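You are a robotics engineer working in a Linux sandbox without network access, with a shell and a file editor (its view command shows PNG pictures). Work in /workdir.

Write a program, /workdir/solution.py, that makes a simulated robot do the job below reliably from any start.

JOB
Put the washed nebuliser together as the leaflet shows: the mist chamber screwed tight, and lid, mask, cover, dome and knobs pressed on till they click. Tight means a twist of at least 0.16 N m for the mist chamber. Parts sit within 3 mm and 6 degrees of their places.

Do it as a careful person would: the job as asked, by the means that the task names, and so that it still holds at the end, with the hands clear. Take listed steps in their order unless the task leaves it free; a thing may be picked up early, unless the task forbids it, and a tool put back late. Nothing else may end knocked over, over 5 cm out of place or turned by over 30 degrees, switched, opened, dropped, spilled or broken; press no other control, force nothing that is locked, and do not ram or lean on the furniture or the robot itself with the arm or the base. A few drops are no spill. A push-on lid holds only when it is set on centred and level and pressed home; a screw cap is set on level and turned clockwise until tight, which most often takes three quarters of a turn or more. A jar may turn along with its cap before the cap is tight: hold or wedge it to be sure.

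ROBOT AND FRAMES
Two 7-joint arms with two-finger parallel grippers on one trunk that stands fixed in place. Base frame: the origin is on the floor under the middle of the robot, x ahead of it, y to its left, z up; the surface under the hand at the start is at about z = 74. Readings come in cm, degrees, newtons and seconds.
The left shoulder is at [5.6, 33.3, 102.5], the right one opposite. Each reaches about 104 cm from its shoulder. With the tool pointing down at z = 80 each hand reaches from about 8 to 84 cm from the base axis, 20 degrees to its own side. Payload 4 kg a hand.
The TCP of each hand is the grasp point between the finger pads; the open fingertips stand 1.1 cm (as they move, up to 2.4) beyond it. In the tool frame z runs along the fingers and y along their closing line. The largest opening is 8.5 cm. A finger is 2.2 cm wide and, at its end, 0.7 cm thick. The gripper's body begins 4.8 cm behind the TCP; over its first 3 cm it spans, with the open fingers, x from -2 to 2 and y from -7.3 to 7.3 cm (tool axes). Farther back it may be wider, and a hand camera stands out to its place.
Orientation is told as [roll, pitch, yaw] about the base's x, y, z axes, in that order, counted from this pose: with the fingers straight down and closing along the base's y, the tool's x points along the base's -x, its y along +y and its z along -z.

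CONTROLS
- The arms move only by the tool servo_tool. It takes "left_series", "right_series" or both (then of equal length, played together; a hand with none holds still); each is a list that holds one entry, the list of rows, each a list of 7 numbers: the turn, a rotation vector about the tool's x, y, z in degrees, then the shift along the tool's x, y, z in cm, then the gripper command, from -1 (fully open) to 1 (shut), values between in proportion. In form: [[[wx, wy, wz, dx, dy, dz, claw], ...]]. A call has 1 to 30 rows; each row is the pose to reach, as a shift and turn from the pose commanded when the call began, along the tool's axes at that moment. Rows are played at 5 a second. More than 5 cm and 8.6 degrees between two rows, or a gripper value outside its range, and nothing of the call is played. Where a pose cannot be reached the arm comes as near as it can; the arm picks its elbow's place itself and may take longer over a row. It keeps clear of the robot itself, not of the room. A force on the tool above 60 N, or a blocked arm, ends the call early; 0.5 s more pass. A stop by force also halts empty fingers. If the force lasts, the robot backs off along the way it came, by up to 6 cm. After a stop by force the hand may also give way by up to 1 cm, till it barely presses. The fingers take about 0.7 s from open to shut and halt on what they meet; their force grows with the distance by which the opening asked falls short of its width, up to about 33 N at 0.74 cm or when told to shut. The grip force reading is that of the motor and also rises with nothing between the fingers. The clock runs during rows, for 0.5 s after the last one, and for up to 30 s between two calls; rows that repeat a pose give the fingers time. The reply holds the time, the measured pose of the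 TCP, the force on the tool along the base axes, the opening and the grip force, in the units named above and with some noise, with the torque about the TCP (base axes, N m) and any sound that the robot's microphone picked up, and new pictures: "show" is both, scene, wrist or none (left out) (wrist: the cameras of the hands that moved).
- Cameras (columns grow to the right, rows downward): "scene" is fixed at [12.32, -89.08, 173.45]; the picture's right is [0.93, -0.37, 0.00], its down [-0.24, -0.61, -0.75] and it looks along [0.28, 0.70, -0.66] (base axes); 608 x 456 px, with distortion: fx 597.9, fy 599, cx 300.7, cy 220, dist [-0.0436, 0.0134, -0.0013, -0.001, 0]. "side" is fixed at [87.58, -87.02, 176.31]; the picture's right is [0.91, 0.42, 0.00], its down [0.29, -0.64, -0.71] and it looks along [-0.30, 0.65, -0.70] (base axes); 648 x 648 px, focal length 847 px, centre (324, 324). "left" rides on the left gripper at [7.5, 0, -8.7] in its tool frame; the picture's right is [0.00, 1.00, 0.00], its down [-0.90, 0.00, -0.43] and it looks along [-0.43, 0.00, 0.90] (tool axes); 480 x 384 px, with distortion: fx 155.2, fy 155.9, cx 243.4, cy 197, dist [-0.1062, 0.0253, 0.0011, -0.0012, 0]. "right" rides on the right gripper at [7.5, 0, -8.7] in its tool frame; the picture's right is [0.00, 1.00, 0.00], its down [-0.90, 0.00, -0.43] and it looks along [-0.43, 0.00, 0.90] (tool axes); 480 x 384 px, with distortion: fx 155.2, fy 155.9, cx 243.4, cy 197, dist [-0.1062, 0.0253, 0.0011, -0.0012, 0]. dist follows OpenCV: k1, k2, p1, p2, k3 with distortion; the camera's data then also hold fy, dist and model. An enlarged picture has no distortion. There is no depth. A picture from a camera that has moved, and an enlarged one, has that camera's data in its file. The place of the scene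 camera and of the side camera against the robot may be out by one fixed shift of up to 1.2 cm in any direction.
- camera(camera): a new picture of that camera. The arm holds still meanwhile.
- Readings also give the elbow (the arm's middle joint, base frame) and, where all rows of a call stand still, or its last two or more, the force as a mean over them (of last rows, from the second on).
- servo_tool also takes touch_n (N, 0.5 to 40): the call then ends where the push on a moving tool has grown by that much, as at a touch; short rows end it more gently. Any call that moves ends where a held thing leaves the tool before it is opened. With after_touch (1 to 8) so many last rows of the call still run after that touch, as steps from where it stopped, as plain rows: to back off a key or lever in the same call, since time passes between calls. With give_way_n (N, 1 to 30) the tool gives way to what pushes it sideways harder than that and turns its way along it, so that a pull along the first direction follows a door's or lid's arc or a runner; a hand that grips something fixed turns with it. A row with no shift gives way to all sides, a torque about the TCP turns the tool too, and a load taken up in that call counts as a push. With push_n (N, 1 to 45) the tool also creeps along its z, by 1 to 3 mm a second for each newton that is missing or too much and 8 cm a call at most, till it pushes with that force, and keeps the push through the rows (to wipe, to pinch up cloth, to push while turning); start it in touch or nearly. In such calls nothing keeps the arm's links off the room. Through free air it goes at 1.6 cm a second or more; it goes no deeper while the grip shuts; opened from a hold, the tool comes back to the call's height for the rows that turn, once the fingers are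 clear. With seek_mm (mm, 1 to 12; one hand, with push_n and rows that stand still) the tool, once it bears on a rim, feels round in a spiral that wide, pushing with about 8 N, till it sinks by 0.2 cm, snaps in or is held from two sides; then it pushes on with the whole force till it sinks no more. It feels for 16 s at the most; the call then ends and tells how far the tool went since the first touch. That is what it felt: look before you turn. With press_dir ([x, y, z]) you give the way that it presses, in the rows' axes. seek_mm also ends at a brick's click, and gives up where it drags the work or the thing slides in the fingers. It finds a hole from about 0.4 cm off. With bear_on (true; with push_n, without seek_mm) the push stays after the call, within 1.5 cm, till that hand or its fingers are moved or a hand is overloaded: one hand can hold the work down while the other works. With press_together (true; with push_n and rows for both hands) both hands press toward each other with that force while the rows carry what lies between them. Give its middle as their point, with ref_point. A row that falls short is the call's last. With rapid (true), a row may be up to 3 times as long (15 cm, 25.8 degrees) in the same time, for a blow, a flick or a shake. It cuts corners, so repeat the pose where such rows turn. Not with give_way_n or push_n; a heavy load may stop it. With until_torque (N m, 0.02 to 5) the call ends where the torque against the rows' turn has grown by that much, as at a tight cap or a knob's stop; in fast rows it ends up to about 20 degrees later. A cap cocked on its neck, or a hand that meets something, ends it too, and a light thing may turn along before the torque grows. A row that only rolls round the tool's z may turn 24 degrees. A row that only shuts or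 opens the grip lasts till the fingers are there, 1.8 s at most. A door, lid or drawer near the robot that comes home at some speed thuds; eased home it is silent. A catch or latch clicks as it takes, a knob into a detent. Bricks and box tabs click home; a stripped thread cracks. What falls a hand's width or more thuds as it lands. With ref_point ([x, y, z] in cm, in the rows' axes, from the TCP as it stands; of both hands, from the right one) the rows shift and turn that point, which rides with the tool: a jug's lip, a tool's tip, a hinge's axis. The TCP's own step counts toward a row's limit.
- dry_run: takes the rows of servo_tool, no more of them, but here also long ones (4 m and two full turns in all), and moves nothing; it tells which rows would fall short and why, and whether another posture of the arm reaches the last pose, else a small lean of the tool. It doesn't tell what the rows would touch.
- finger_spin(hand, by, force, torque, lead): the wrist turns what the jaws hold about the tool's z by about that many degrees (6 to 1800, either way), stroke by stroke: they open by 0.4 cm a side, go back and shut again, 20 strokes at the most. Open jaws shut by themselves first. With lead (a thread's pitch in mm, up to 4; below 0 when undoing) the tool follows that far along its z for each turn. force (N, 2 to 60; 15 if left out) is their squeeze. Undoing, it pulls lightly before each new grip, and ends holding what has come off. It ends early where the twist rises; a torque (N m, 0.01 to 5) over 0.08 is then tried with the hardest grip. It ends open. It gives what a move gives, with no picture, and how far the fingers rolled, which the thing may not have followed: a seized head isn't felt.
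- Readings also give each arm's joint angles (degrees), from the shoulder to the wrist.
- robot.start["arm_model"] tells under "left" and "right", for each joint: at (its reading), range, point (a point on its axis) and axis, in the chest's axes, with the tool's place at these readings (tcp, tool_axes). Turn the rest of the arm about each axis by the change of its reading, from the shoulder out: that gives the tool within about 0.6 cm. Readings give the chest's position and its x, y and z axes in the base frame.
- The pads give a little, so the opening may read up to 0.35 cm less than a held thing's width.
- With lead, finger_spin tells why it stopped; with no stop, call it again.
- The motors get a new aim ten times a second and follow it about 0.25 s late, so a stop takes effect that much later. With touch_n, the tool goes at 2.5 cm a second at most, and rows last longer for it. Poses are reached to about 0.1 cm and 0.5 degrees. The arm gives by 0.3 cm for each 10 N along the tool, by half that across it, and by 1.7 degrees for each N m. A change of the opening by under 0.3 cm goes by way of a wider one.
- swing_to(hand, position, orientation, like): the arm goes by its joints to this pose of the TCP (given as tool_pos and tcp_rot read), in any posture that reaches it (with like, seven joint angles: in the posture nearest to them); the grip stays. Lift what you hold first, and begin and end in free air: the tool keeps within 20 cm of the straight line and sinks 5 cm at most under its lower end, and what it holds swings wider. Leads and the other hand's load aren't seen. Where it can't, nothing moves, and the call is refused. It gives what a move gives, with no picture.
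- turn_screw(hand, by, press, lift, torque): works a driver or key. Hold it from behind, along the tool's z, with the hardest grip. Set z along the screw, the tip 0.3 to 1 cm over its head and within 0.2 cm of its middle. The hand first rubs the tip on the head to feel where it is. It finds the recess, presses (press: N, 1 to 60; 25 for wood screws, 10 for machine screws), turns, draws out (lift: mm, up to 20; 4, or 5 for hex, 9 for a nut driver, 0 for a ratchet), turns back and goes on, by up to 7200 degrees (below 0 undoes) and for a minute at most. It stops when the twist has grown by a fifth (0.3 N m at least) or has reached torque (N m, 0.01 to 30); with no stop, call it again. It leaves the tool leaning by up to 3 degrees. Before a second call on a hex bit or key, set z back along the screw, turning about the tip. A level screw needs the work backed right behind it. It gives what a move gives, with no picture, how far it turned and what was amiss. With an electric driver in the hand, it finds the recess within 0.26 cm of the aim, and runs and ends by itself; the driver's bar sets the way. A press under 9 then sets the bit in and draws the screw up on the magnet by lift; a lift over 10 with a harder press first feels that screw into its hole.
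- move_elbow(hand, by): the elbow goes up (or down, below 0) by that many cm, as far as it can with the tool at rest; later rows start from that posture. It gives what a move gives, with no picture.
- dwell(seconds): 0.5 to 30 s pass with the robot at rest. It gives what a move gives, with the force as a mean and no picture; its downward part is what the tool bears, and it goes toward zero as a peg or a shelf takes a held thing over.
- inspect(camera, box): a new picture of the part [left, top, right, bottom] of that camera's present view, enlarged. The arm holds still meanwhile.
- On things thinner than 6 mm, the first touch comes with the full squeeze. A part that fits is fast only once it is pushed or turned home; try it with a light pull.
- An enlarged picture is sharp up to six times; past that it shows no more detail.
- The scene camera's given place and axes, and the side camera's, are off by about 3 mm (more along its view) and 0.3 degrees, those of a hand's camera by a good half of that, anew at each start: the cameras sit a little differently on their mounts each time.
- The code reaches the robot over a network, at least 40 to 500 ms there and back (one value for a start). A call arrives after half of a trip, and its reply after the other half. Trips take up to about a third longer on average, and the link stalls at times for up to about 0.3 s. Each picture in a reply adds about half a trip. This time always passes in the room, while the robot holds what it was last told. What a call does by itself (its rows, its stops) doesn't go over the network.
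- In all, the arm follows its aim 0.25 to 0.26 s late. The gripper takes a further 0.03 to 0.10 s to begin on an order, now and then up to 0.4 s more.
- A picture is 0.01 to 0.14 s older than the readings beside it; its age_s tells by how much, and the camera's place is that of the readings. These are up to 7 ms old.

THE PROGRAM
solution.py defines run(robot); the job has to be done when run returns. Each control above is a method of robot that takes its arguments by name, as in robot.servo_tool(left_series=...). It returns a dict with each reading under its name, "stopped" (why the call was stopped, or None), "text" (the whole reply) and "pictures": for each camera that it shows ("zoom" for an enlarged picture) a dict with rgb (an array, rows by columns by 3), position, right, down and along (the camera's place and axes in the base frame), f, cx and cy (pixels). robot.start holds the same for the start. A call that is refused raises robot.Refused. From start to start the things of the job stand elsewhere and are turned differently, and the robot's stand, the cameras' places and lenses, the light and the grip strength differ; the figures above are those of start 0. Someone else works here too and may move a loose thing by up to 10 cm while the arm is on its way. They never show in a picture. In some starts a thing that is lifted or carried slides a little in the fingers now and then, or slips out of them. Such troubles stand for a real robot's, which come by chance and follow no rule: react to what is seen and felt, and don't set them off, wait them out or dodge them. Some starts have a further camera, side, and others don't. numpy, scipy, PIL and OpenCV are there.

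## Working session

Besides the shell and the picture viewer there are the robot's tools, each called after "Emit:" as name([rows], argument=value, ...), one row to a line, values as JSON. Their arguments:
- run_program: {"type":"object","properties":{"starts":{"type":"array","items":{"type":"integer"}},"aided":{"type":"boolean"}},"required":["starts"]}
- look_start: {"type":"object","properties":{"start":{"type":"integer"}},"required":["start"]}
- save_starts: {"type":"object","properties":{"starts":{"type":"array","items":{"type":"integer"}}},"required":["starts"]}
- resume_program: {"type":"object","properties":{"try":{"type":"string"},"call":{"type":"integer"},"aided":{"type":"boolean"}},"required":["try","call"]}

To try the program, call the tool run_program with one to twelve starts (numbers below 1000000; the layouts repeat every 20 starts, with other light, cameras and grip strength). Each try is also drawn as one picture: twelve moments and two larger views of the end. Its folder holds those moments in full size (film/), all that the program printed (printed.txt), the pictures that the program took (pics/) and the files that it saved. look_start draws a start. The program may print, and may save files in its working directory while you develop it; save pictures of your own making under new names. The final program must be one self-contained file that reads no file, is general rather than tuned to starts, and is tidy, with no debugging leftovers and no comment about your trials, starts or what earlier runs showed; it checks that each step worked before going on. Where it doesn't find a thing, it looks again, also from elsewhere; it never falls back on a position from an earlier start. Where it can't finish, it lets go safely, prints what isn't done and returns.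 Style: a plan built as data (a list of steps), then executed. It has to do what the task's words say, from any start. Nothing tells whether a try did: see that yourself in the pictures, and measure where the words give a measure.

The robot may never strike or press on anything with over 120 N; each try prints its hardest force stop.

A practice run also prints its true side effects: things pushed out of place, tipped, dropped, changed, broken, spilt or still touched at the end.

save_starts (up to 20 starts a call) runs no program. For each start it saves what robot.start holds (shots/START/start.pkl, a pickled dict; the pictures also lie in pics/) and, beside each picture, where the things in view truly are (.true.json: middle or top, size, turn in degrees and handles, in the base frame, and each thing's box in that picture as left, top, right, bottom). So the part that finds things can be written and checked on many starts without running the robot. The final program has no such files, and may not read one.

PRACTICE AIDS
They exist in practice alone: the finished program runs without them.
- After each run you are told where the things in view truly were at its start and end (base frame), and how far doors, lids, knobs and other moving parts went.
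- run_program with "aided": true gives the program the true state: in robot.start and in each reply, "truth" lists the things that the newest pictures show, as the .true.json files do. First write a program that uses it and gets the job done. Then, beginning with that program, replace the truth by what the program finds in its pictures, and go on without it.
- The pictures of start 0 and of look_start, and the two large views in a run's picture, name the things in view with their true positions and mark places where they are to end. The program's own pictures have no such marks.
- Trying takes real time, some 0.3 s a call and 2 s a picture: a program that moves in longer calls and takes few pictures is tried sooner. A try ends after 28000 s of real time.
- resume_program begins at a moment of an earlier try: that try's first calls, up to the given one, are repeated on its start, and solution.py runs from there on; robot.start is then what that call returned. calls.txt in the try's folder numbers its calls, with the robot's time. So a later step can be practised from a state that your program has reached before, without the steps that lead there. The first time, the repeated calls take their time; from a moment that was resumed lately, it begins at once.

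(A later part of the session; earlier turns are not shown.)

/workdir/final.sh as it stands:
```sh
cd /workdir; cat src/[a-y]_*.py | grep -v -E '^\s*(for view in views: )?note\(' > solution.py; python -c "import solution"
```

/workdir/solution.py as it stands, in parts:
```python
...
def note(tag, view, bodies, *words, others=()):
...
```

Emit:
run_program(starts=[42,48,49], aided=true)

```text
start 42: the program ran to its end; ended at 690 s after 394 calls; force stops 0; side effects: none; picture: runs/030_start42/film.png
truly, at the start (base frame, cm): nebuliser unit middle [55.1, 0.4, 78.6], turned -80.0 degrees; tank seal middle [42.3, 19.6, 74.7], turned 32.0 degrees; solution cup middle [35.2, 9.1, 75.8], turned 21.0 degrees; splash guard middle [50.5, 31.1, 75.6], turned 21.0 degrees; air duct middle [69.1, 12.4, 76.0], turned 84.0 degrees; air filter middle [37.1, -24.0, 75.0], turned 25.0 degrees; water float middle [47.4, -25.4, 75.2], turned 108.0 degrees; mist chamber middle [52.3, 42.0, 77.7], turned -152.0 degrees; chamber lid middle [52.8, 18.8, 75.7], turned 141.0 degrees; round face mask middle [40.8, 30.8, 76.7], turned 97.0 degrees; filter cover middle [72.9, -23.4, 75.2], turned 167.0 degrees; float dome middle [47.5, -20.8, 75.7], turned -85.0 degrees; control knob middle [53.0, -22.1, 74.9], turned 141.0 degrees; control knob middle [41.4, 2.6, 74.9], turned 83.0 degrees; thumb nut middle [41.5, 49.0, 74.8], turned 90.0 degrees; battery pack middle [70.0, -47.0, 80.8], turned -90.0 degrees
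truly, at the end (base frame, cm): nebuliser unit middle [54.9, 0.4, 78.6], turned -81.0 degrees; tank seal middle [54.7, 6.6, 83.1], turned 2.0 degrees; solution cup middle [54.7, 6.6, 83.4], turned 36.0 degrees; splash guard middle [54.8, 6.6, 88.7], turned -9.0 degrees; air duct middle [60.0, 0.3, 83.0], turned 99.0 degrees; air filter middle [59.8, -7.3, 82.0], turned 39.0 degrees; water float middle [54.7, -0.9, 82.2], turned 48.0 degrees; mist chamber middle [54.8, 6.6, 85.6], turned 32.0 degrees; chamber lid middle [54.8, 6.6, 90.3], turned 157.0 degrees; round face mask middle [54.8, 6.6, 92.5], turned 72.0 degrees; filter cover middle [59.8, -7.3, 82.3], turned 135.0 degrees; float dome middle [54.7, -0.9, 82.7], turned -73.0 degrees; control knob middle [51.0, -3.9, 81.9], turned 157.0 degrees; control knob middle [52.4, -8.9, 81.9], turned -143.0 degrees; thumb nut middle [41.5, 49.0, 74.8], turned 90.0 degrees; thumb nut middle [41.5, 55.0, 74.8], turned 90.0 degrees
truly, parts that move: monitor switch turns from -10 (shut) to 10 (open) degrees: -10 at the start, -10 to -10 on the way, -10 at the end
[71] face mask: injected
[91] The nebuliser is put together.

start 48: the program ran to its end; ended at 741 s after 448 calls; force stops 0; side effects: none; picture: runs/030_start48/film.png
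truly, at the start (base frame, cm): nebuliser unit middle [47.7, -4.3, 78.6], turned -92.0 degrees; tank seal middle [50.1, 19.6, 74.7], turned -94.0 degrees; solution cup middle [60.5, 34.2, 75.8], turned 24.0 degrees; splash guard middle [32.4, 3.2, 75.6], turned -40.0 degrees; air duct middle [43.7, -33.4, 76.0], turned -174.0 degrees; air filter middle [34.6, -9.7, 75.0], turned -139.0 degrees; water float middle [56.6, -18.8, 75.2], turned -4.0 degrees; mist chamber middle [37.0, 32.8, 77.7], turned -116.0 degrees; chamber lid middle [59.7, 18.6, 75.7], turned 12.0 degrees; round face mask middle [46.1, 30.1, 76.7], turned -166.0 degrees; filter cover middle [53.7, -26.3, 75.2], turned -40.0 degrees; float dome middle [60.2, -11.4, 75.7], turned -86.0 degrees; control knob middle [39.7, -28.0, 74.9], turned 4.0 degrees; control knob middle [39.0, -21.9, 74.9], turned -140.0 degrees; battery pack middle [60.0, -52.0, 80.8], turned -90.0 degrees; nebuliser leaflet middle [75.6, -12.8, 87.3], turned -91.0 degrees
truly, at the end (base frame, cm): nebuliser unit middle [47.7, -4.3, 78.6], turned -92.0 degrees; tank seal middle [48.7, 1.9, 83.1], turned -124.0 degrees; solution cup middle [48.8, 1.9, 83.4], turned 47.0 degrees; splash guard middle [48.6, 1.8, 88.7], turned -25.0 degrees; air duct middle [52.7, -5.3, 83.0], turned -92.0 degrees; air filter middle [51.1, -12.8, 82.0], turned -118.0 degrees; water float middle [47.3, -5.6, 82.2], turned 86.0 degrees; mist chamber middle [48.7, 1.8, 85.6], turned 36.0 degrees; chamber lid middle [48.7, 1.8, 90.3], turned 39.0 degrees; round face mask middle [48.7, 1.8, 92.5], turned 160.0 degrees; filter cover middle [51.1, -12.8, 82.3], turned -40.0 degrees; float dome middle [47.3, -5.5, 82.7], turned -73.0 degrees; control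 knob middle [43.0, -7.8, 81.9], turned 79.0 degrees; control knob middle [43.5, -13.0, 81.9], turned -139.0 degrees; winder cheek middle [47.0, 55.0, 76.8], turned -90.0 degrees; thumb nut middle [31.5, 50.0, 74.8], turned 90.0 degrees
[48] solution cup: it is not where it was seen
[74] face mask: injected
[94] The nebuliser is put together.

start 49: the program ran to its end; ended at 913 s after 446 calls; force stops 0; side effects: none; picture: runs/030_start49/film.png
truly, at the start (base frame, cm): nebuliser unit middle [48.9, -5.4, 78.6], turned -92.0 degrees; tank seal middle [41.3, 17.2, 74.7], turned 39.0 degrees; solution cup middle [51.0, 23.1, 75.8], turned 88.0 degrees; splash guard middle [57.2, 13.6, 75.6], turned 134.0 degrees; air duct middle [71.3, -36.4, 76.0], turned -109.0 degrees; air filter middle [41.0, -27.4, 75.0], turned -47.0 degrees; water float middle [48.9, -24.0, 75.2], turned 94.0 degrees; mist chamber middle [65.1, -1.1, 77.7], turned -135.0 degrees; chamber lid middle [60.7, 28.7, 75.7], turned -21.0 degrees; round face mask middle [31.9, 3.0, 76.7], turned 19.0 degrees; filter cover middle [65.3, -11.6, 75.2], turned 89.0 degrees; float dome middle [58.6, -21.5, 75.7], turned -177.0 degrees; control knob middle [62.7, -36.7, 74.9], turned 17.0 degrees; control knob middle [48.1, -32.5, 74.9], turned 174.0 degrees; nebuliser leaflet middle [80.9, 4.4, 87.3], turned -90.0 degrees; battery pack middle [65.0, -52.0, 80.8], turned -90.0 degrees
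truly, at the end (base frame, cm): nebuliser unit middle [48.9, -5.3, 78.6], turned -91.0 degrees; tank seal middle [49.8, 0.8, 83.1], turned 25.0 degrees; solution cup middle [49.9, 0.8, 83.4], turned 75.0 degrees; splash guard middle [49.9, 0.8, 88.7], turned 119.0 degrees; air duct middle [53.9, -6.3, 83.0], turned -91.0 degrees; air filter middle [52.3, -13.8, 82.0], turned -42.0 degrees; water float middle [48.5, -6.5, 82.2], turned -176.0 degrees; mist chamber middle [49.8, 0.8, 85.6], turned 63.0 degrees; chamber lid middle [49.8, 0.8, 90.3], turned -7.0 degrees; round face mask middle [49.8, 0.8, 92.5], turned 29.0 degrees; filter cover middle [52.3, -13.8, 82.3], turned 149.0 degrees; float dome middle [48.4, -6.5, 82.7], turned -132.0 degrees; control knob middle [44.6, -14.0, 81.9], turned 45.0 degrees; control knob middle [44.2, -8.8, 81.9], turned -160.0 degrees; thumb nut middle [36.5, 50.0, 74.8], turned 90.0 degrees; thumb nut middle [36.5, 44.0, 74.8], turned 90.0 degrees
[71] face mask: injected
[91] The nebuliser is put together.
```

```bash
cd /workdir && for s in 42 48 49; do echo == $s; grep -E "^!!|home|heard|down " runs/030_start$s/log.txt | sed -E 's/ -> .*J\[[^]]*\]//' | cut -c1-200; done
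```

```text
== 42
175.6 r servo n=16 {'touch_n': 3} heard: snap stopped in row 15 (right hand): TOUCH
204.5 r servo n=17 {'touch_n': 3} heard: snap stopped in row 17 (right hand): TOUCH
!! UNLATCH float dome
213.2 r servo n=9  heard: pop
!! TRUTH [('filter cover', 82.3), ('float dome', 82.8)]
234.1 l servo n=11 {'touch_n': 3} heard: snap stopped in row 11 (left hand): TOUCH
#    home float dome [0.09 0.13 0.04] snap
!! TRUTH [('filter cover', 82.3), ('float dome', 82.7)]
267.5 r servo n=11 {'touch_n': 3} heard: snap stopped in row 10 (right hand): TOUCH
!! UNLATCH control knob
276.1 r servo n=9  heard: pop
!! TRUTH [('filter cover', 82.3), ('float dome', 82.7), ('control knob', 82.0)]
297.2 l servo n=12 {'touch_n': 3} heard: snap stopped in row 12 (left hand): TOUCH
#    home control knob [-0.02 -0.14  0.06] snapsnap
!! TRUTH [('filter cover', 82.3), ('float dome', 82.7), ('control knob', 81.9)]
332.9 l servo n=11 {'touch_n': 7} heard: snap stopped in row 11 (left hand): TOUCH
571.8 l servo n=6 {'push_n': 12} heard: snap
!! UNLATCH chamber lid
578.8 l servo n=9  heard: pop
!! TRUTH [('chamber lid', 90.4), ('filter cover', 82.3), ('float dome', 82.7), ('control knob', 81.9), ('control knob', 81.9)]
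!! INJECT POP
!! face mask: injected
#    down [37.52  0.05 76.69] 0 74.0 2.0
642.8 r servo n=6 {'push_n': 22} heard: snap
#    home chamber lid [ 0.08 -0.02 -0.08] snappopsnap
!! TRUTH [('chamber lid', 90.3), ('filter cover', 82.3), ('float dome', 82.7), ('control knob', 81.9), ('control knob', 81.9)]
673.1 l servo n=16 {'touch_n': 3} heard: snap stopped in row 15 (left hand): TOUCH
!! The nebuliser is put together.
== 48
177.9 r servo n=6 {'push_n': 9, 'seek_mm': 2} the right tool went since the first touch: [0.0, -0.14, -1.24] heard: snap stopped in row 6 (right hand): it sank and bears again, or is held from two sid
213.2 r servo n=13 {'touch_n': 7} heard: snap stopped in row 13 (right hand): TOUCH
!! UNLATCH float dome
221.6 r servo n=9  heard: pop
!! TRUTH [('filter cover', 82.3), ('float dome', 82.8)]
242.3 l servo n=13 {'touch_n': 3} heard: snap stopped in row 12 (left hand): TOUCH
#    home float dome [0.07 0.12 0.05] snap
!! TRUTH [('filter cover', 82.3), ('float dome', 82.7)]
283.3 r servo n=11 {'touch_n': 7} heard: snap stopped in row 10 (right hand): TOUCH
!! UNLATCH control knob
291.8 r servo n=9  heard: pop
!! TRUTH [('filter cover', 82.3), ('float dome', 82.7), ('control knob', 82.0)]
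311.6 l servo n=13 {'touch_n': 3} heard: snap stopped in row 13 (left hand): TOUCH
#    home control knob [-0.02 -0.23  0.04] snapsnap
!! TRUTH [('filter cover', 82.3), ('float dome', 82.7), ('control knob', 81.9)]
342.3 r servo n=12 {'touch_n': 3} heard: snap stopped in row 11 (right hand): TOUCH
!! solution cup: it is not where it was seen
619.3 l servo n=6 {'push_n': 20} heard: snap
!! UNLATCH chamber lid
626.2 l servo n=9  heard: pop
!! TRUTH [('chamber lid', 90.7), ('filter cover', 82.3), ('float dome', 82.7), ('control knob', 81.9), ('control knob', 81.9)]
!! INJECT POP
!! face mask: injected
#    down [47.54 17.55 76.72] 0 74.04 2.0
685.9 r servo n=6 {'push_n': 22} heard: snap
#    home chamber lid [ 0.09 -0.08 -0.1 ] snap
!! TRUTH [('chamber lid', 90.3), ('filter cover', 82.3), ('float dome', 82.7), ('control knob', 81.9), ('control knob', 81.9)]
721.3 l servo n=18 {'touch_n': 7} heard: snap stopped in row 18 (left hand): TOUCH
!! The nebuliser is put together.
== 49
221.1 r servo n=16 {'touch_n': 3} heard: snap stopped in row 16 (right hand): TOUCH
264.4 r servo n=13 {'touch_n': 7} heard: snap stopped in row 12 (right hand): TOUCH
!! UNLATCH float dome
275.5 r servo n=9  heard: pop
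!! TRUTH [('filter cover', 82.3), ('float dome', 82.8)]
299.7 l servo n=11 {'touch_n': 3} heard: snap stopped in row 11 (left hand): TOUCH
#    home float dome [-0.07 -0.2   0.04] snap
!! TRUTH [('filter cover', 82.3), ('float dome', 82.7)]
347.6 r servo n=11 {'touch_n': 7} heard: snap stopped in row 11 (right hand): TOUCH
!! UNLATCH control knob
358.1 r servo n=9  heard: pop
!! TRUTH [('filter cover', 82.3), ('float dome', 82.7), ('control knob', 82.0)]
383.7 l servo n=13 {'touch_n': 3} heard: snap stopped in row 12 (left hand): TOUCH
#    home control knob [-0.16 -0.21  0.04] snapsnap
!! TRUTH [('filter cover', 82.3), ('float dome', 82.7), ('control knob', 81.9)]
427.6 r servo n=11 {'touch_n': 3} heard: snap stopped in row 10 (right hand): TOUCH
749.5 l servo n=6 {'push_n': 12} heard: snap
!! UNLATCH chamber lid
757.5 l servo n=9  heard: pop
!! TRUTH [('chamber lid', 90.4), ('filter cover', 82.3), ('float dome', 82.7), ('control knob', 81.9), ('control knob', 81.9)]
!! INJECT POP
!! face mask: injected
#    down [49.87 17.31 76.64] 0 73.95 2.0
836.9 r servo n=6 {'push_n': 22} heard: snap
#    home chamber lid [-0.08 -0.01 -0.08] snap
!! TRUTH [('chamber lid', 90.3), ('filter cover', 82.3), ('float dome', 82.7), ('control knob', 81.9), ('control knob', 81.9)]
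885.0 l servo n=18 {'touch_n': 7} heard: snap stopped in row 18 (left hand): TOUCH
!! The nebuliser is put together.
```

```bash
cd /workdir && sh final.sh && python dev/lint.py; awk 'length>120' solution.py | wc -l; grep -c "note(" solution.py; wc -l solution.py; cp solution.py old/final_v2.py
```

```text
unused def run
unused def click
unused def screw
0
0
1626 solution.py
```

Emit:
run_program(starts=[70,71,72,73,74,75,76,77,78,79])

```text
start 70: the program ran to its end; ended at 687 s after 349 calls; force stops 0; side effects: none; picture: runs/031_start70/film.png
truly, at the start (base frame, cm): nebuliser unit middle [54.0, -2.0, 78.6], turned -90.0 degrees; tank seal middle [68.1, 1.9, 74.7], turned 60.0 degrees; solution cup middle [35.6, 19.0, 75.8], turned -162.0 degrees; splash guard middle [61.7, 27.2, 75.6], turned -135.0 degrees; air duct middle [49.2, -20.9, 76.0], turned 12.0 degrees; air filter middle [42.0, 5.1, 75.0], turned 170.0 degrees; water float middle [71.9, -30.2, 75.2], turned 160.0 degrees; mist chamber middle [54.2, 18.3, 77.7], turned -75.0 degrees; chamber lid middle [35.4, 6.4, 75.7], turned 81.0 degrees; round face mask middle [71.6, 29.4, 76.7], turned -138.0 degrees; filter cover middle [43.5, -30.5, 75.2], turned -95.0 degrees; float dome middle [40.7, -41.6, 75.7], turned 130.0 degrees; control knob middle [34.9, -10.2, 74.9], turned 18.0 degrees; control knob middle [58.4, -31.6, 74.9], turned 69.0 degrees; thumb nut middle [41.5, 44.0, 74.8], turned 90.0 degrees; clamp bar middle [57.0, 43.5, 74.6], turned -90.0 degrees
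truly, at the end (base frame, cm): nebuliser unit middle [54.0, -2.0, 78.6], turned -90.0 degrees; tank seal middle [54.9, 4.2, 83.1], turned 45.0 degrees; solution cup middle [55.0, 4.2, 83.4], turned -163.0 degrees; splash guard middle [54.8, 4.3, 88.7], turned -169.0 degrees; air duct middle [59.0, -2.9, 83.0], turned 90.0 degrees; air filter middle [57.5, -10.4, 82.0], turned -56.0 degrees; water float middle [53.7, -3.2, 82.2], turned 130.0 degrees; mist chamber middle [54.8, 4.2, 85.6], turned 95.0 degrees; chamber lid middle [54.8, 4.2, 90.3], turned 96.0 degrees; round face mask middle [54.8, 4.2, 92.5], turned -108.0 degrees; filter cover middle [57.6, -10.4, 82.3], turned -65.0 degrees; float dome middle [53.6, -3.2, 82.7], turned 175.0 degrees; control knob middle [49.4, -5.6, 81.9], turned 3.0 degrees; control knob middle [50.0, -10.8, 81.9], turned 99.0 degrees; thumb nut middle [41.5, 50.0, 74.8], turned 90.0 degrees; thumb nut middle [41.5, 56.0, 74.8], turned 90.0 degrees
splash guard: it is not where it was seen
The nebuliser is put together.

start 71: the program ran to its end; ended at 1046 s after 546 calls; force stops 0; side effects: none; picture: runs/031_start71/film.png
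truly, at the start (base frame, cm): nebuliser unit middle [58.7, -11.4, 78.6], turned -21.0 degrees; tank seal middle [61.5, 28.6, 74.7], turned 92.0 degrees; solution cup middle [38.9, -11.1, 75.8], turned -48.0 degrees; splash guard middle [52.1, 8.4, 75.6], turned 153.0 degrees; air duct middle [63.5, -46.6, 76.0], turned -30.0 degrees; air filter middle [66.5, -35.0, 75.0], turned -135.0 degrees; water float middle [39.1, -20.1, 75.2], turned -155.0 degrees; mist chamber middle [44.0, 18.2, 77.7], turned 102.0 degrees; chamber lid middle [62.7, 10.9, 75.7], turned -141.0 degrees; round face mask middle [37.5, 26.3, 76.7], turned 178.0 degrees; filter cover middle [47.4, -34.1, 75.2], turned -109.0 degrees; float dome middle [37.6, -31.4, 75.7], turned -156.0 degrees; control knob middle [54.1, -27.7, 74.9], turned -65.0 degrees; control knob middle [37.0, -39.2, 74.9], turned 131.0 degrees; clamp bar middle [57.0, 33.5, 74.6], turned -90.0 degrees; thumb nut middle [41.5, 34.0, 74.8], turned 90.0 degrees
truly, at the end (base frame, cm): nebuliser unit middle [58.7, -11.4, 78.6], turned -21.0 degrees; tank seal middle [53.3, -8.4, 83.1], turned 113.0 degrees; solution cup middle [53.3, -8.4, 83.4], turned -48.0 degrees; splash guard middle [53.2, -8.3, 88.7], turned 139.0 degrees; air duct middle [61.4, -7.0, 83.0], turned -22.0 degrees; air filter middle [67.9, -11.1, 82.0], turned -165.0 degrees; water float middle [59.7, -12.2, 82.2], turned -154.0 degrees; mist chamber middle [53.2, -8.4, 85.6], turned -89.0 degrees; chamber lid middle [53.2, -8.4, 90.3], turned -156.0 degrees; round face mask middle [53.2, -8.4, 92.5], turned 149.0 degrees; filter cover middle [67.8, -11.1, 82.3], turned -89.0 degrees; float dome middle [59.7, -12.2, 82.7], turned -142.0 degrees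; control knob middle [65.4, -18.3, 81.9], turned -51.0 degrees; control knob middle [60.4, -17.0, 81.9], turned 145.0 degrees; thumb nut middle [41.5, 52.0, 74.8], turned 90.0 degrees; thumb nut middle [41.5, 46.0, 74.8], turned 90.0 degrees
water float: it is nowhere to be seen
water float: it is nowhere to be seen
water float: it is nowhere to be seen
Not done: water float, float dome, control knob, control knob

start 72: the program ran to its end; ended at 646 s after 343 calls; force stops 0; side effects: none; picture: runs/031_start72/film.png
truly, at the start (base frame, cm): nebuliser unit middle [44.0, -12.0, 78.6], turned -90.0 degrees; tank seal middle [57.8, 2.8, 74.7], turned -58.0 degrees; solution cup middle [28.0, 2.5, 75.8], turned -89.0 degrees; splash guard middle [27.2, -6.6, 75.6], turned 1.0 degrees; air duct middle [46.6, -48.9, 76.0], turned 149.0 degrees; air filter middle [31.2, -28.9, 75.0], turned 10.0 degrees; water float middle [44.9, -34.3, 75.2], turned -27.0 degrees; mist chamber middle [60.8, 19.7, 77.7], turned 169.0 degrees; chamber lid middle [50.6, 11.6, 75.7], turned 108.0 degrees; round face mask middle [40.5, 20.1, 76.7], turned -171.0 degrees; filter cover middle [57.6, -13.8, 75.2], turned -27.0 degrees; float dome middle [31.1, -20.0, 75.7], turned 148.0 degrees; control knob middle [44.8, -41.0, 74.9], turned 149.0 degrees; control knob middle [59.1, -20.8, 74.9], turned -101.0 degrees; battery pack middle [60.0, -62.0, 80.8], turned -90.0 degrees; black plug middle [44.6, -66.0, 74.7], turned -90.0 degrees
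truly, at the end (base frame, cm): nebuliser unit middle [40.9, -20.2, 78.6], turned -91.0 degrees; tank seal middle [41.8, -14.0, 83.1], turned -58.0 degrees; solution cup middle [41.9, -14.0, 83.4], turned -89.0 degrees; splash guard middle [41.8, -13.9, 88.7], turned -14.0 degrees; air duct middle [45.9, -21.1, 83.0], turned -91.0 degrees; air filter middle [44.3, -28.7, 82.0], turned -38.0 degrees; water float middle [40.5, -21.4, 82.2], turned 78.0 degrees; mist chamber middle [41.8, -14.0, 85.6], turned -5.0 degrees; chamber lid middle [41.8, -14.0, 90.3], turned 78.0 degrees; round face mask middle [41.8, -14.0, 92.5], turned 144.0 degrees; filter cover middle [44.4, -28.6, 82.3], turned -78.0 degrees; float dome middle [40.5, -21.4, 82.7], turned 159.0 degrees; control knob middle [36.2, -23.7, 81.9], turned -135.0 degrees; control knob middle [36.8, -28.9, 81.9], turned -143.0 degrees; winder cheek middle [47.0, 51.0, 76.8], turned -90.0 degrees; winder cheek middle [47.0, 45.0, 76.8], turned -90.0 degrees
air filter: the hand met something on its way
The nebuliser is put together.

start 73: the program ran to its end; ended at 673 s after 339 calls; force stops 0; side effects: none; picture: runs/031_start73/film.png
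truly, at the start (base frame, cm): nebuliser unit middle [47.9, 0.7, 78.6], turned -92.0 degrees; tank seal middle [57.9, 22.5, 74.7], turned 95.0 degrees; solution cup middle [64.7, 37.6, 75.8], turned 9.0 degrees; splash guard middle [41.0, -16.6, 75.6], turned 140.0 degrees; air duct middle [63.4, 5.0, 76.0], turned -93.0 degrees; air filter middle [48.6, -16.5, 75.0], turned -55.0 degrees; water float middle [58.9, -10.0, 75.2], turned 137.0 degrees; mist chamber middle [30.6, 26.1, 77.7], turned -160.0 degrees; chamber lid middle [49.7, 40.0, 75.7], turned -155.0 degrees; round face mask middle [47.3, 19.6, 76.7], turned -55.0 degrees; filter cover middle [39.6, -29.6, 75.2], turned -107.0 degrees; float dome middle [61.0, -27.1, 75.7], turned 41.0 degrees; control knob middle [36.4, 6.5, 74.9], turned 45.0 degrees; control knob middle [63.6, -5.6, 74.9], turned 161.0 degrees; battery pack middle [65.0, -47.0, 80.8], turned -90.0 degrees; black plug middle [49.6, -51.0, 74.7], turned -90.0 degrees
truly, at the end (base frame, cm): nebuliser unit middle [47.9, 0.7, 78.6], turned -92.0 degrees; tank seal middle [49.0, 6.8, 83.1], turned 65.0 degrees; solution cup middle [49.0, 6.9, 83.4], turned 40.0 degrees; splash guard middle [48.9, 6.9, 88.7], turned 110.0 degrees; air duct middle [52.9, -0.4, 83.0], turned -92.0 degrees; air filter middle [51.2, -7.8, 82.0], turned -98.0 degrees; water float middle [47.5, -0.4, 82.2], turned -153.0 degrees; mist chamber middle [48.9, 6.9, 85.6], turned 7.0 degrees; chamber lid middle [48.9, 6.9, 90.3], turned 164.0 degrees; round face mask middle [48.9, 6.9, 92.5], turned -146.0 degrees; filter cover middle [51.1, -7.8, 82.3], turned -137.0 degrees; float dome middle [47.4, -0.5, 82.7], turned 42.0 degrees; control knob middle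 [43.1, -2.7, 81.9], turned -150.0 degrees; control knob middle [43.5, -7.9, 81.9], turned 146.0 degrees; thumb nut middle [36.5, 49.0, 74.8], turned 90.0 degrees; thumb nut middle [36.5, 55.0, 74.8], turned 90.0 degrees
truly, parts that move: monitor switch turns from -10 (shut) to 10 (open) degrees: -10 at the start, -10 to -10 on the way, -10 at the end
The nebuliser is put together.

start 74: the program ran to its end; ended at 1069 s after 491 calls; force stops 0; side effects: none; picture: runs/031_start74/film.png
truly, at the start (base frame, cm): nebuliser unit middle [59.7, -15.0, 78.6], turned 86.0 degrees; tank seal middle [45.7, 7.7, 74.7], turned -172.0 degrees; solution cup middle [45.4, 28.0, 75.8], turned 141.0 degrees; splash guard middle [68.5, 4.5, 75.6], turned -145.0 degrees; air duct middle [42.2, -13.3, 76.0], turned -6.0 degrees; air filter middle [46.9, -4.9, 75.0], turned -101.0 degrees; water float middle [38.8, -30.0, 75.2], turned -106.0 degrees; mist chamber middle [54.8, 14.6, 77.7], turned -72.0 degrees; chamber lid middle [66.3, 14.8, 75.7], turned 105.0 degrees; round face mask middle [54.6, 30.0, 76.7], turned 99.0 degrees; filter cover middle [49.7, -43.4, 75.2], turned -45.0 degrees; float dome middle [45.5, -30.6, 75.7], turned 114.0 degrees; control knob middle [38.7, -5.3, 74.9], turned 50.0 degrees; control knob middle [76.2, -4.1, 74.9], turned -63.0 degrees; thumb nut middle [46.5, 39.0, 74.8], turned 90.0 degrees; clamp bar middle [62.0, 38.5, 74.6], turned -90.0 degrees
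truly, at the end (base frame, cm): nebuliser unit middle [59.7, -15.0, 78.6], turned 86.0 degrees; tank seal middle [58.4, -21.1, 83.1], turned 83.0 degrees; solution cup middle [58.3, -21.1, 83.4], turned -129.0 degrees; splash guard middle [58.4, -21.1, 88.7], turned -56.0 degrees; air duct middle [54.9, -13.7, 83.0], turned 86.0 degrees; air filter middle [56.8, -6.3, 82.0], turned -87.0 degrees; water float middle [60.2, -13.7, 82.2], turned -91.0 degrees; mist chamber middle [58.4, -21.1, 85.6], turned 67.0 degrees; chamber lid middle [58.4, -21.1, 90.3], turned -76.0 degrees; round face mask middle [58.4, -21.1, 92.5], turned 137.0 degrees; filter cover middle [56.8, -6.3, 82.3], turned -29.0 degrees; float dome middle [60.2, -13.8, 82.7], turned 128.0 degrees; control knob middle [64.6, -11.7, 81.9], turned 20.0 degrees; control knob middle [64.4, -6.5, 81.9], turned 5.0 degrees; thumb nut middle [46.5, 51.0, 74.8], turned 90.0 degrees; thumb nut middle [46.5, 45.0, 74.8], turned 90.0 degrees
face mask: it left the fingers
The nebuliser is put together.

start 75: the program ran to its end; ended at 671 s after 374 calls; force stops 0; side effects: none; picture: runs/031_start75/film.png
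truly, at the start (base frame, cm): nebuliser unit middle [51.4, -8.3, 78.6], turned 91.0 degrees; tank seal middle [35.3, 10.2, 74.7], turned 93.0 degrees; solution cup middle [49.9, 12.3, 75.8], turned 135.0 degrees; splash guard middle [64.1, 26.0, 75.6], turned 134.0 degrees; air duct middle [58.0, -35.9, 76.0], turned -70.0 degrees; air filter middle [48.6, -41.1, 75.0], turned -86.0 degrees; water float middle [62.7, -27.7, 75.2], turned -131.0 degrees; mist chamber middle [45.8, 24.4, 77.7], turned 89.0 degrees; chamber lid middle [72.4, 3.1, 75.7], turned -5.0 degrees; round face mask middle [60.5, 10.3, 76.7], turned 42.0 degrees; filter cover middle [71.8, -21.1, 75.2], turned 110.0 degrees; float dome middle [38.6, -32.2, 75.7], turned 110.0 degrees; control knob middle [34.9, -7.1, 74.9], turned -139.0 degrees; control knob middle [68.4, -36.1, 74.9], turned -100.0 degrees; thumb nut middle [41.5, 34.0, 74.8], turned 90.0 degrees; clamp bar middle [57.0, 33.5, 74.6], turned -90.0 degrees
truly, at the end (base frame, cm): nebuliser unit middle [51.5, -8.4, 78.6], turned 90.0 degrees; tank seal middle [50.6, -14.6, 83.1], turned 92.0 degrees; solution cup middle [50.6, -14.5, 83.4], turned 119.0 degrees; splash guard middle [50.7, -14.5, 88.7], turned 119.0 degrees; air duct middle [46.5, -7.5, 83.0], turned -90.0 degrees; air filter middle [48.0, 0.1, 82.0], turned -27.0 degrees; water float middle [52.0, -7.2, 82.2], turned -102.0 degrees; mist chamber middle [50.7, -14.6, 85.6], turned -117.0 degrees; chamber lid middle [50.7, -14.6, 90.3], turned -5.0 degrees; round face mask middle [50.7, -14.6, 92.5], turned 56.0 degrees; filter cover middle [48.0, 0.1, 82.3], turned 109.0 degrees; float dome middle [51.9, -7.2, 82.7], turned 139.0 degrees; control knob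 middle [56.1, -4.8, 81.9], turned -156.0 degrees; control knob middle [55.6, 0.4, 81.9], turned -114.0 degrees; thumb nut middle [41.5, 52.0, 74.8], turned 90.0 degrees; thumb nut middle [41.5, 46.0, 74.8], turned 90.0 degrees
The nebuliser is put together.

start 76: the program ran to its end; ended at 704 s after 367 calls; force stops 0; side effects: none; picture: runs/031_start76/film.png
truly, at the start (base frame, cm): nebuliser unit middle [44.7, -2.4, 78.6], turned 86.0 degrees; tank seal middle [40.6, 28.5, 74.7], turned -92.0 degrees; solution cup middle [33.5, 18.3, 75.8], turned -34.0 degrees; splash guard middle [43.1, 17.0, 75.6], turned 109.0 degrees; air duct middle [59.8, 2.7, 76.0], turned 71.0 degrees; air filter middle [52.6, -39.9, 75.0], turned 81.0 degrees; water float middle [38.6, -26.6, 75.2], turned 126.0 degrees; mist chamber middle [66.1, 26.6, 77.7], turned -104.0 degrees; chamber lid middle [60.5, -14.4, 75.7], turned 108.0 degrees; round face mask middle [53.6, 26.7, 76.7], turned -137.0 degrees; filter cover middle [30.6, -41.8, 75.2], turned 138.0 degrees; float dome middle [30.7, -27.9, 75.7], turned -132.0 degrees; control knob middle [52.4, -26.0, 74.9], turned -31.0 degrees; control knob middle [45.4, -33.0, 74.9], turned -75.0 degrees; thumb nut middle [36.5, 39.0, 74.8], turned 90.0 degrees; clamp bar middle [52.0, 38.5, 74.6], turned -90.0 degrees
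truly, at the end (base frame, cm): nebuliser unit middle [44.7, -2.4, 78.6], turned 87.0 degrees; tank seal middle [43.6, -8.6, 83.1], turned -77.0 degrees; solution cup middle [43.6, -8.7, 83.4], turned -49.0 degrees; splash guard middle [43.5, -8.6, 88.7], turned 108.0 degrees; air duct middle [39.7, -1.2, 83.0], turned 87.0 degrees; air filter middle [41.7, 6.1, 82.0], turned 98.0 degrees; water float middle [45.3, -1.2, 82.2], turned 156.0 degrees; mist chamber middle [43.5, -8.6, 85.6], turned 96.0 degrees; chamber lid middle [43.6, -8.6, 90.3], turned 94.0 degrees; round face mask middle [43.6, -8.6, 92.5], turned -168.0 degrees; filter cover middle [41.6, 6.2, 82.3], turned -92.0 degrees; float dome middle [45.2, -1.2, 82.7], turned 123.0 degrees; control knob middle [49.2, 6.1, 81.9], turned 0.0 degrees; control knob middle [49.5, 0.9, 81.9], turned -30.0 degrees; thumb nut middle [36.5, 51.0, 74.8], turned 90.0 degrees; thumb nut middle [36.5, 45.0, 74.8], turned 90.0 degrees
chamber lid: it is not where it was seen
The nebuliser is put together.

start 77: the program ran to its end; ended at 596 s after 340 calls; force stops 0; side effects: none; picture: runs/031_start77/film.png
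truly, at the start (base frame, cm): nebuliser unit middle [42.1, -15.1, 78.6], turned -156.0 degrees; tank seal middle [32.0, 3.1, 74.7], turned 163.0 degrees; solution cup middle [49.2, 22.2, 75.8], turned 155.0 degrees; splash guard middle [41.6, 5.2, 75.6], turned 18.0 degrees; air duct middle [59.2, -38.2, 76.0], turned -173.0 degrees; air filter middle [51.2, -48.9, 75.0], turned -46.0 degrees; water float middle [64.3, -15.8, 75.2], turned 87.0 degrees; mist chamber middle [32.8, 16.8, 77.7], turned -96.0 degrees; chamber lid middle [65.3, -7.1, 75.7], turned -171.0 degrees; round face mask middle [56.5, 12.8, 76.7], turned -47.0 degrees; filter cover middle [66.3, -47.1, 75.2], turned 52.0 degrees; float dome middle [32.5, -45.9, 75.7], turned 4.0 degrees; control knob middle [44.1, -46.2, 74.9], turned 10.0 degrees; control knob middle [48.1, -29.9, 74.9], turned 151.0 degrees; battery pack middle [65.0, -62.0, 80.8], turned -90.0 degrees; black plug middle [49.6, -66.0, 74.7], turned -90.0 degrees
truly, at the end (base frame, cm): nebuliser unit middle [42.2, -15.1, 78.6], turned -156.0 degrees; tank seal middle [48.2, -13.2, 83.1], turned 89.0 degrees; solution cup middle [48.1, -13.2, 83.4], turned 94.0 degrees; splash guard middle [48.1, -13.3, 88.7], turned 18.0 degrees; air duct middle [43.4, -20.0, 83.0], turned -156.0 degrees; air filter middle [36.0, -21.9, 82.0], turned -17.0 degrees; water float middle [40.9, -15.3, 82.2], turned 57.0 degrees; mist chamber middle [48.1, -13.3, 85.6], turned 60.0 degrees; chamber lid middle [48.1, -13.3, 90.3], turned 143.0 degrees; round face mask middle [48.2, -13.2, 92.5], turned -61.0 degrees; filter cover middle [36.0, -21.9, 82.3], turned 7.0 degrees; float dome middle [40.9, -15.2, 82.7], turned -11.0 degrees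; control knob middle [37.0, -12.4, 81.9], turned 39.0 degrees; control knob middle [32.5, -15.1, 81.9], turned -148.0 degrees; thumb nut middle [36.5, 52.0, 74.8], turned 90.0 degrees; thumb nut middle [36.5, 46.0, 74.8], turned 90.0 degrees
The nebuliser is put together.

start 78: the program ran to its end; ended at 723 s after 393 calls; force stops 0; side effects: none; picture: runs/031_start78/film.png
truly, at the start (base frame, cm): nebuliser unit middle [44.2, 7.1, 78.6], turned -97.0 degrees; tank seal middle [30.5, -1.1, 74.7], turned 24.0 degrees; solution cup middle [58.4, 31.7, 75.8], turned 54.0 degrees; splash guard middle [35.3, 38.8, 75.6], turned 18.0 degrees; air duct middle [41.0, -35.5, 76.0], turned -3.0 degrees; air filter middle [31.6, -9.6, 75.0], turned -94.0 degrees; water float middle [69.3, -29.7, 75.2], turned -33.0 degrees; mist chamber middle [58.1, 20.1, 77.7], turned -23.0 degrees; chamber lid middle [29.6, 17.2, 75.7], turned -123.0 degrees; round face mask middle [30.6, 29.6, 76.7], turned 11.0 degrees; filter cover middle [56.4, -25.3, 75.2], turned -95.0 degrees; float dome middle [32.7, -19.8, 75.7], turned 68.0 degrees; control knob middle [54.8, -8.7, 74.9], turned 69.0 degrees; control knob middle [56.6, 1.0, 74.9], turned -22.0 degrees; nebuliser leaflet middle [74.0, 0.0, 87.3], turned -90.0 degrees; clamp bar middle [47.0, 48.5, 74.6], turned -90.0 degrees
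truly, at the end (base frame, cm): nebuliser unit middle [44.3, 7.1, 78.6], turned -99.0 degrees; tank seal middle [46.0, 13.2, 83.1], turned -67.0 degrees; solution cup middle [46.1, 13.2, 83.4], turned 69.0 degrees; splash guard middle [45.9, 13.2, 88.7], turned -27.0 degrees; air duct middle [49.1, 5.5, 83.0], turned 81.0 degrees; air filter middle [46.5, -1.7, 82.0], turned 166.0 degrees; water float middle [43.7, 6.1, 82.2], turned 11.0 degrees; mist chamber middle [46.0, 13.1, 85.6], turned 143.0 degrees; chamber lid middle [46.0, 13.1, 90.3], turned -124.0 degrees; round face mask middle [46.0, 13.1, 92.5], turned -19.0 degrees; filter cover middle [46.6, -1.7, 82.3], turned -66.0 degrees; float dome middle [43.7, 6.0, 82.7], turned 82.0 degrees; control knob middle [39.2, 4.2, 81.9], turned 113.0 degrees; control knob middle [39.0, -1.0, 81.9], turned -55.0 degrees; thumb nut middle [31.5, 49.0, 74.8], turned 90.0 degrees; black plug middle [44.6, -51.0, 74.7], turned -90.0 degrees
truly, parts that move: monitor switch turns from -10 (shut) to 10 (open) degrees: -10 at the start, -10 to -10 on the way, -10 at the end
air filter: it is not where it was seen
water float: a finger came down on something
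The nebuliser is put together.

start 79: the program ran to its end; ended at 742 s after 372 calls; force stops 0; side effects: none; picture: runs/031_start79/film.png
truly, at the start (base frame, cm): nebuliser unit middle [41.6, -1.9, 78.6], turned -22.0 degrees; tank seal middle [65.9, 37.7, 74.7], turned -97.0 degrees; solution cup middle [32.7, 15.1, 75.8], turned -42.0 degrees; splash guard middle [60.3, -6.3, 75.6], turned 72.0 degrees; air duct middle [59.0, -15.8, 76.0], turned 100.0 degrees; air filter middle [50.5, -28.3, 75.0], turned -68.0 degrees; water float middle [54.7, -19.8, 75.2], turned 74.0 degrees; mist chamber middle [62.0, 4.9, 77.7], turned 40.0 degrees; chamber lid middle [54.0, 26.6, 75.7], turned 118.0 degrees; round face mask middle [40.7, 36.8, 76.7], turned -75.0 degrees; filter cover middle [59.1, -37.7, 75.2], turned 151.0 degrees; float dome middle [41.5, -25.0, 75.7], turned -159.0 degrees; control knob middle [46.5, -34.8, 74.9], turned -131.0 degrees; control knob middle [38.8, -17.4, 74.9], turned 132.0 degrees; nebuliser leaflet middle [80.0, 3.2, 87.3], turned -89.0 degrees; clamp bar middle [52.0, 43.5, 74.6], turned -90.0 degrees
truly, at the end (base frame, cm): nebuliser unit middle [41.6, -1.8, 78.6], turned -22.0 degrees; tank seal middle [36.1, 1.3, 83.1], turned -21.0 degrees; solution cup middle [36.1, 1.3, 83.4], turned -43.0 degrees; splash guard middle [36.2, 1.3, 88.7], turned 12.0 degrees; air duct middle [44.3, 2.4, 83.0], turned -23.0 degrees; air filter middle [50.7, -1.6, 82.0], turned -37.0 degrees; water float middle [42.5, -2.6, 82.2], turned 103.0 degrees; mist chamber middle [36.1, 1.2, 85.6], turned -107.0 degrees; chamber lid middle [36.1, 1.2, 90.3], turned 89.0 degrees; round face mask middle [36.1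, 1.2, 92.5], turned -123.0 degrees; filter cover middle [50.7, -1.7, 82.3], turned 134.0 degrees; float dome middle [42.5, -2.7, 82.7], turned -121.0 degrees; control knob middle [48.2, -8.9, 81.9], turned -102.0 degrees; control knob middle [43.2, -7.5, 81.9], turned 148.0 degrees; thumb nut middle [36.5, 50.0, 74.8], turned 90.0 degrees; thumb nut middle [36.5, 56.0, 74.8], turned 90.0 degrees
tank seal: it left the fingers
The nebuliser is put together.
```

```bash
cd /workdir && cat dev/cp.py; awk '{print $1,$2,$4}' runs/031_start71/calls.txt | sed -n '335,420p' | tr '\n' ';'; ls runs/031_start71/pics | wc -l
```

```text
import sys,glob; sys.path.insert(0,'/workdir/dev')
from view import *
d='/workdir/runs/'+sys.argv[1]; a,b=int(sys.argv[2]),int(sys.argv[3]); w=int(sys.argv[4]) if len(sys.argv)>4 else 480
calls=[int(l.split()[0]) for l in open(d+'/calls.txt') if 'inspect' in l]
fs=sorted(glob.glob(d+'/pics/*zoom.png'))
sel=[(c,f) for c,f in zip(calls,fs) if a<=c<=b]
sheet([np.array(Image.open(f).convert('RGB')) for c,f in sel],1920//w,'/workdir/v/a.png',size=(w,w*4//5),labels=[f'call {c} pic {f.split("/")[-1][:3]}' for c,f in sel])
335 669.9 inspect;336 671.8 servo_tool;337 672.0 inspect;338 681.6 inspect;339 683.8 servo_tool;340 684.1 inspect;341 687.0 servo_tool;342 687.2 inspect;343 689.1 servo_tool;344 689.3 inspect;345 691.2 servo_tool;346 691.4 inspect;347 708.1 inspect;348 708.6 inspect;349 710.6 servo_tool;350 710.9 inspect;351 714.1 servo_tool;352 714.3 inspect;353 717.1 servo_tool;354 717.3 inspect;355 719.1 servo_tool;356 719.4 inspect;357 721.2 servo_tool;358 721.5 inspect;359 738.9 servo_tool;360 739.2 inspect;361 741.1 servo_tool;362 741.3 inspect;363 743.4 servo_tool;364 743.6 inspect;365 746.1 servo_tool;366 746.3 inspect;367 748.4 servo_tool;368 748.6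 inspect;369 752.1 servo_tool;370 755.0 servo_tool;371 755.2 inspect;372 758.1 servo_tool;373 759.9 servo_tool;374 760.0 inspect;375 762.1 servo_tool;376 762.4 inspect;377 765.6 servo_tool;378 765.8 inspect;379 769.3 servo_tool;380 769.6 inspect;381 772.9 servo_tool;382 776.2 servo_tool;383 776.5 inspect;384 778.6 servo_tool;385 778.8 inspect;386 781.5 servo_tool;387 784.0 servo_tool;388 784.2 inspect;389 787.4 servo_tool;390 787.6 inspect;391 789.9 servo_tool;392 792.9 servo_tool;393 793.1 inspect;394 795.4 servo_tool;395 795.6 inspect;396 797.9 servo_tool;397 800.0 servo_tool;398 800.2 inspect;399 802.8 servo_tool;400 805.5 servo_tool;401 805.7 inspect;402 807.8 servo_tool;403 808.0 inspect;404 811.5 servo_tool;405 813.4 servo_tool;406 813.6 inspect;407 815.7 servo_tool;408 817.8 servo_tool;409 818.0 inspect;410 821.7 servo_tool;411 821.9 inspect;412 824.4 servo_tool;413 824.6 inspect;414 826.5 servo_tool;415 826.7 inspect;416 829.2 servo_tool;417 830.3 servo_tool;418 831.6 servo_tool;419 833.7 servo_tool;420 837.4 servo_tool;382
```

View /workdir/runs/031_start71/film.png

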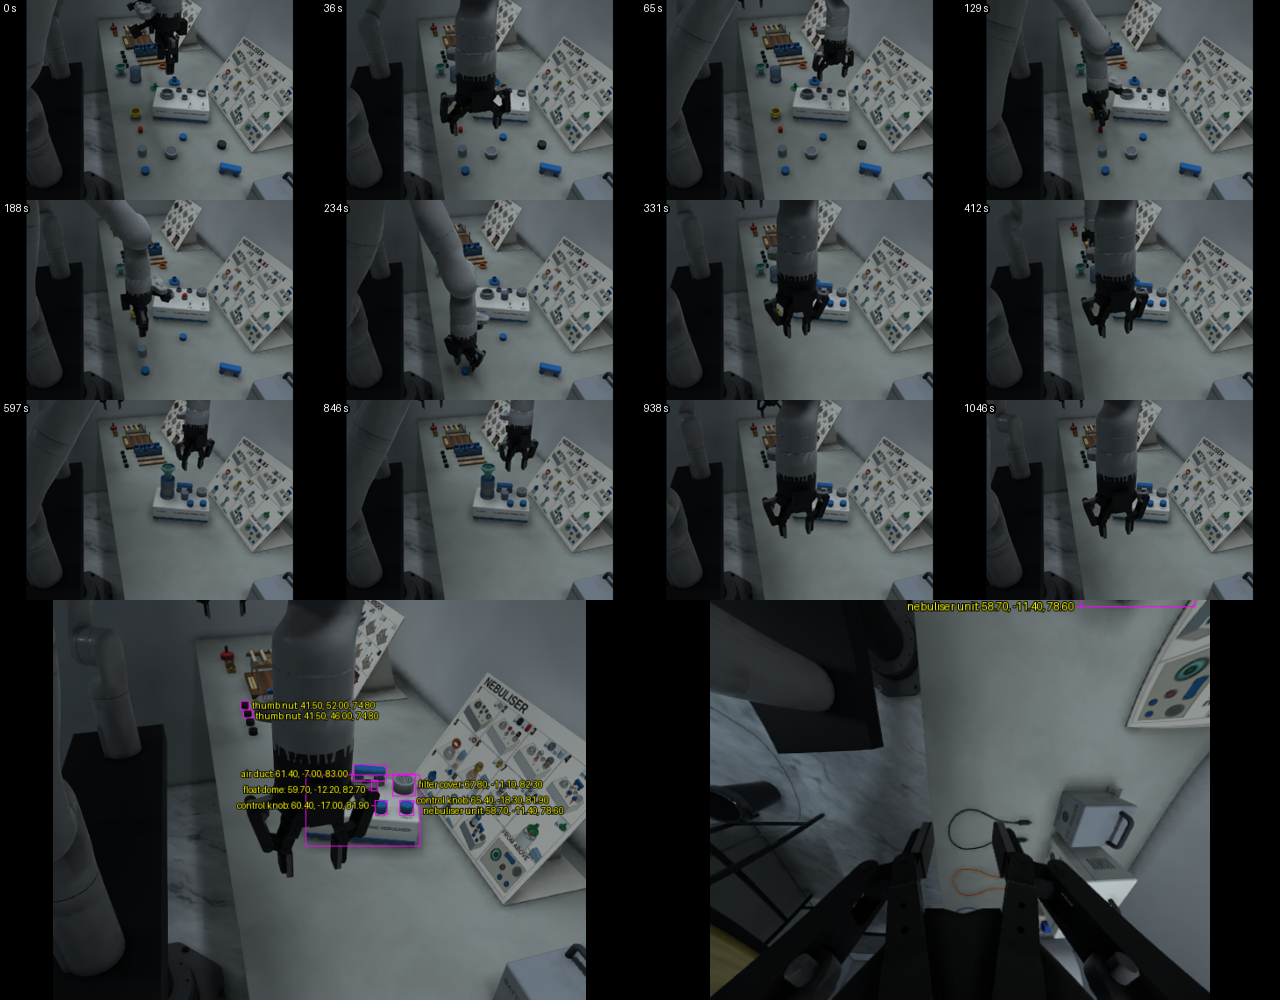

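```bash
cd /workdir && awk '{print $1,$2,$4}' runs/031_start71/calls.txt | sed -n '305,336p' | tr '\n' ';'; python dev/cp.py 031_start71 312 358 384
```

```text
305 591.4 servo_tool;306 595.0 servo_tool;307 595.2 inspect;308 596.8 inspect;309 597.4 inspect;310 598.0 inspect;311 601.3 servo_tool;312 601.5 inspect;313 605.5 servo_tool;314 607.9 servo_tool;315 608.1 inspect;316 610.0 servo_tool;317 610.2 inspect;318 612.1 servo_tool;319 612.4 inspect;320 642.7 inspect;321 644.9 servo_tool;322 645.1 inspect;323 648.6 servo_tool;324 648.8 inspect;325 650.7 servo_tool;326 650.9 inspect;327 652.8 servo_tool;328 653.0 inspect;329 662.1 inspect;330 664.6 servo_tool;331 664.8 inspect;332 667.6 servo_tool;333 667.8 inspect;334 669.7 servo_tool;335 669.9 inspect;336 671.8 servo_tool;
```

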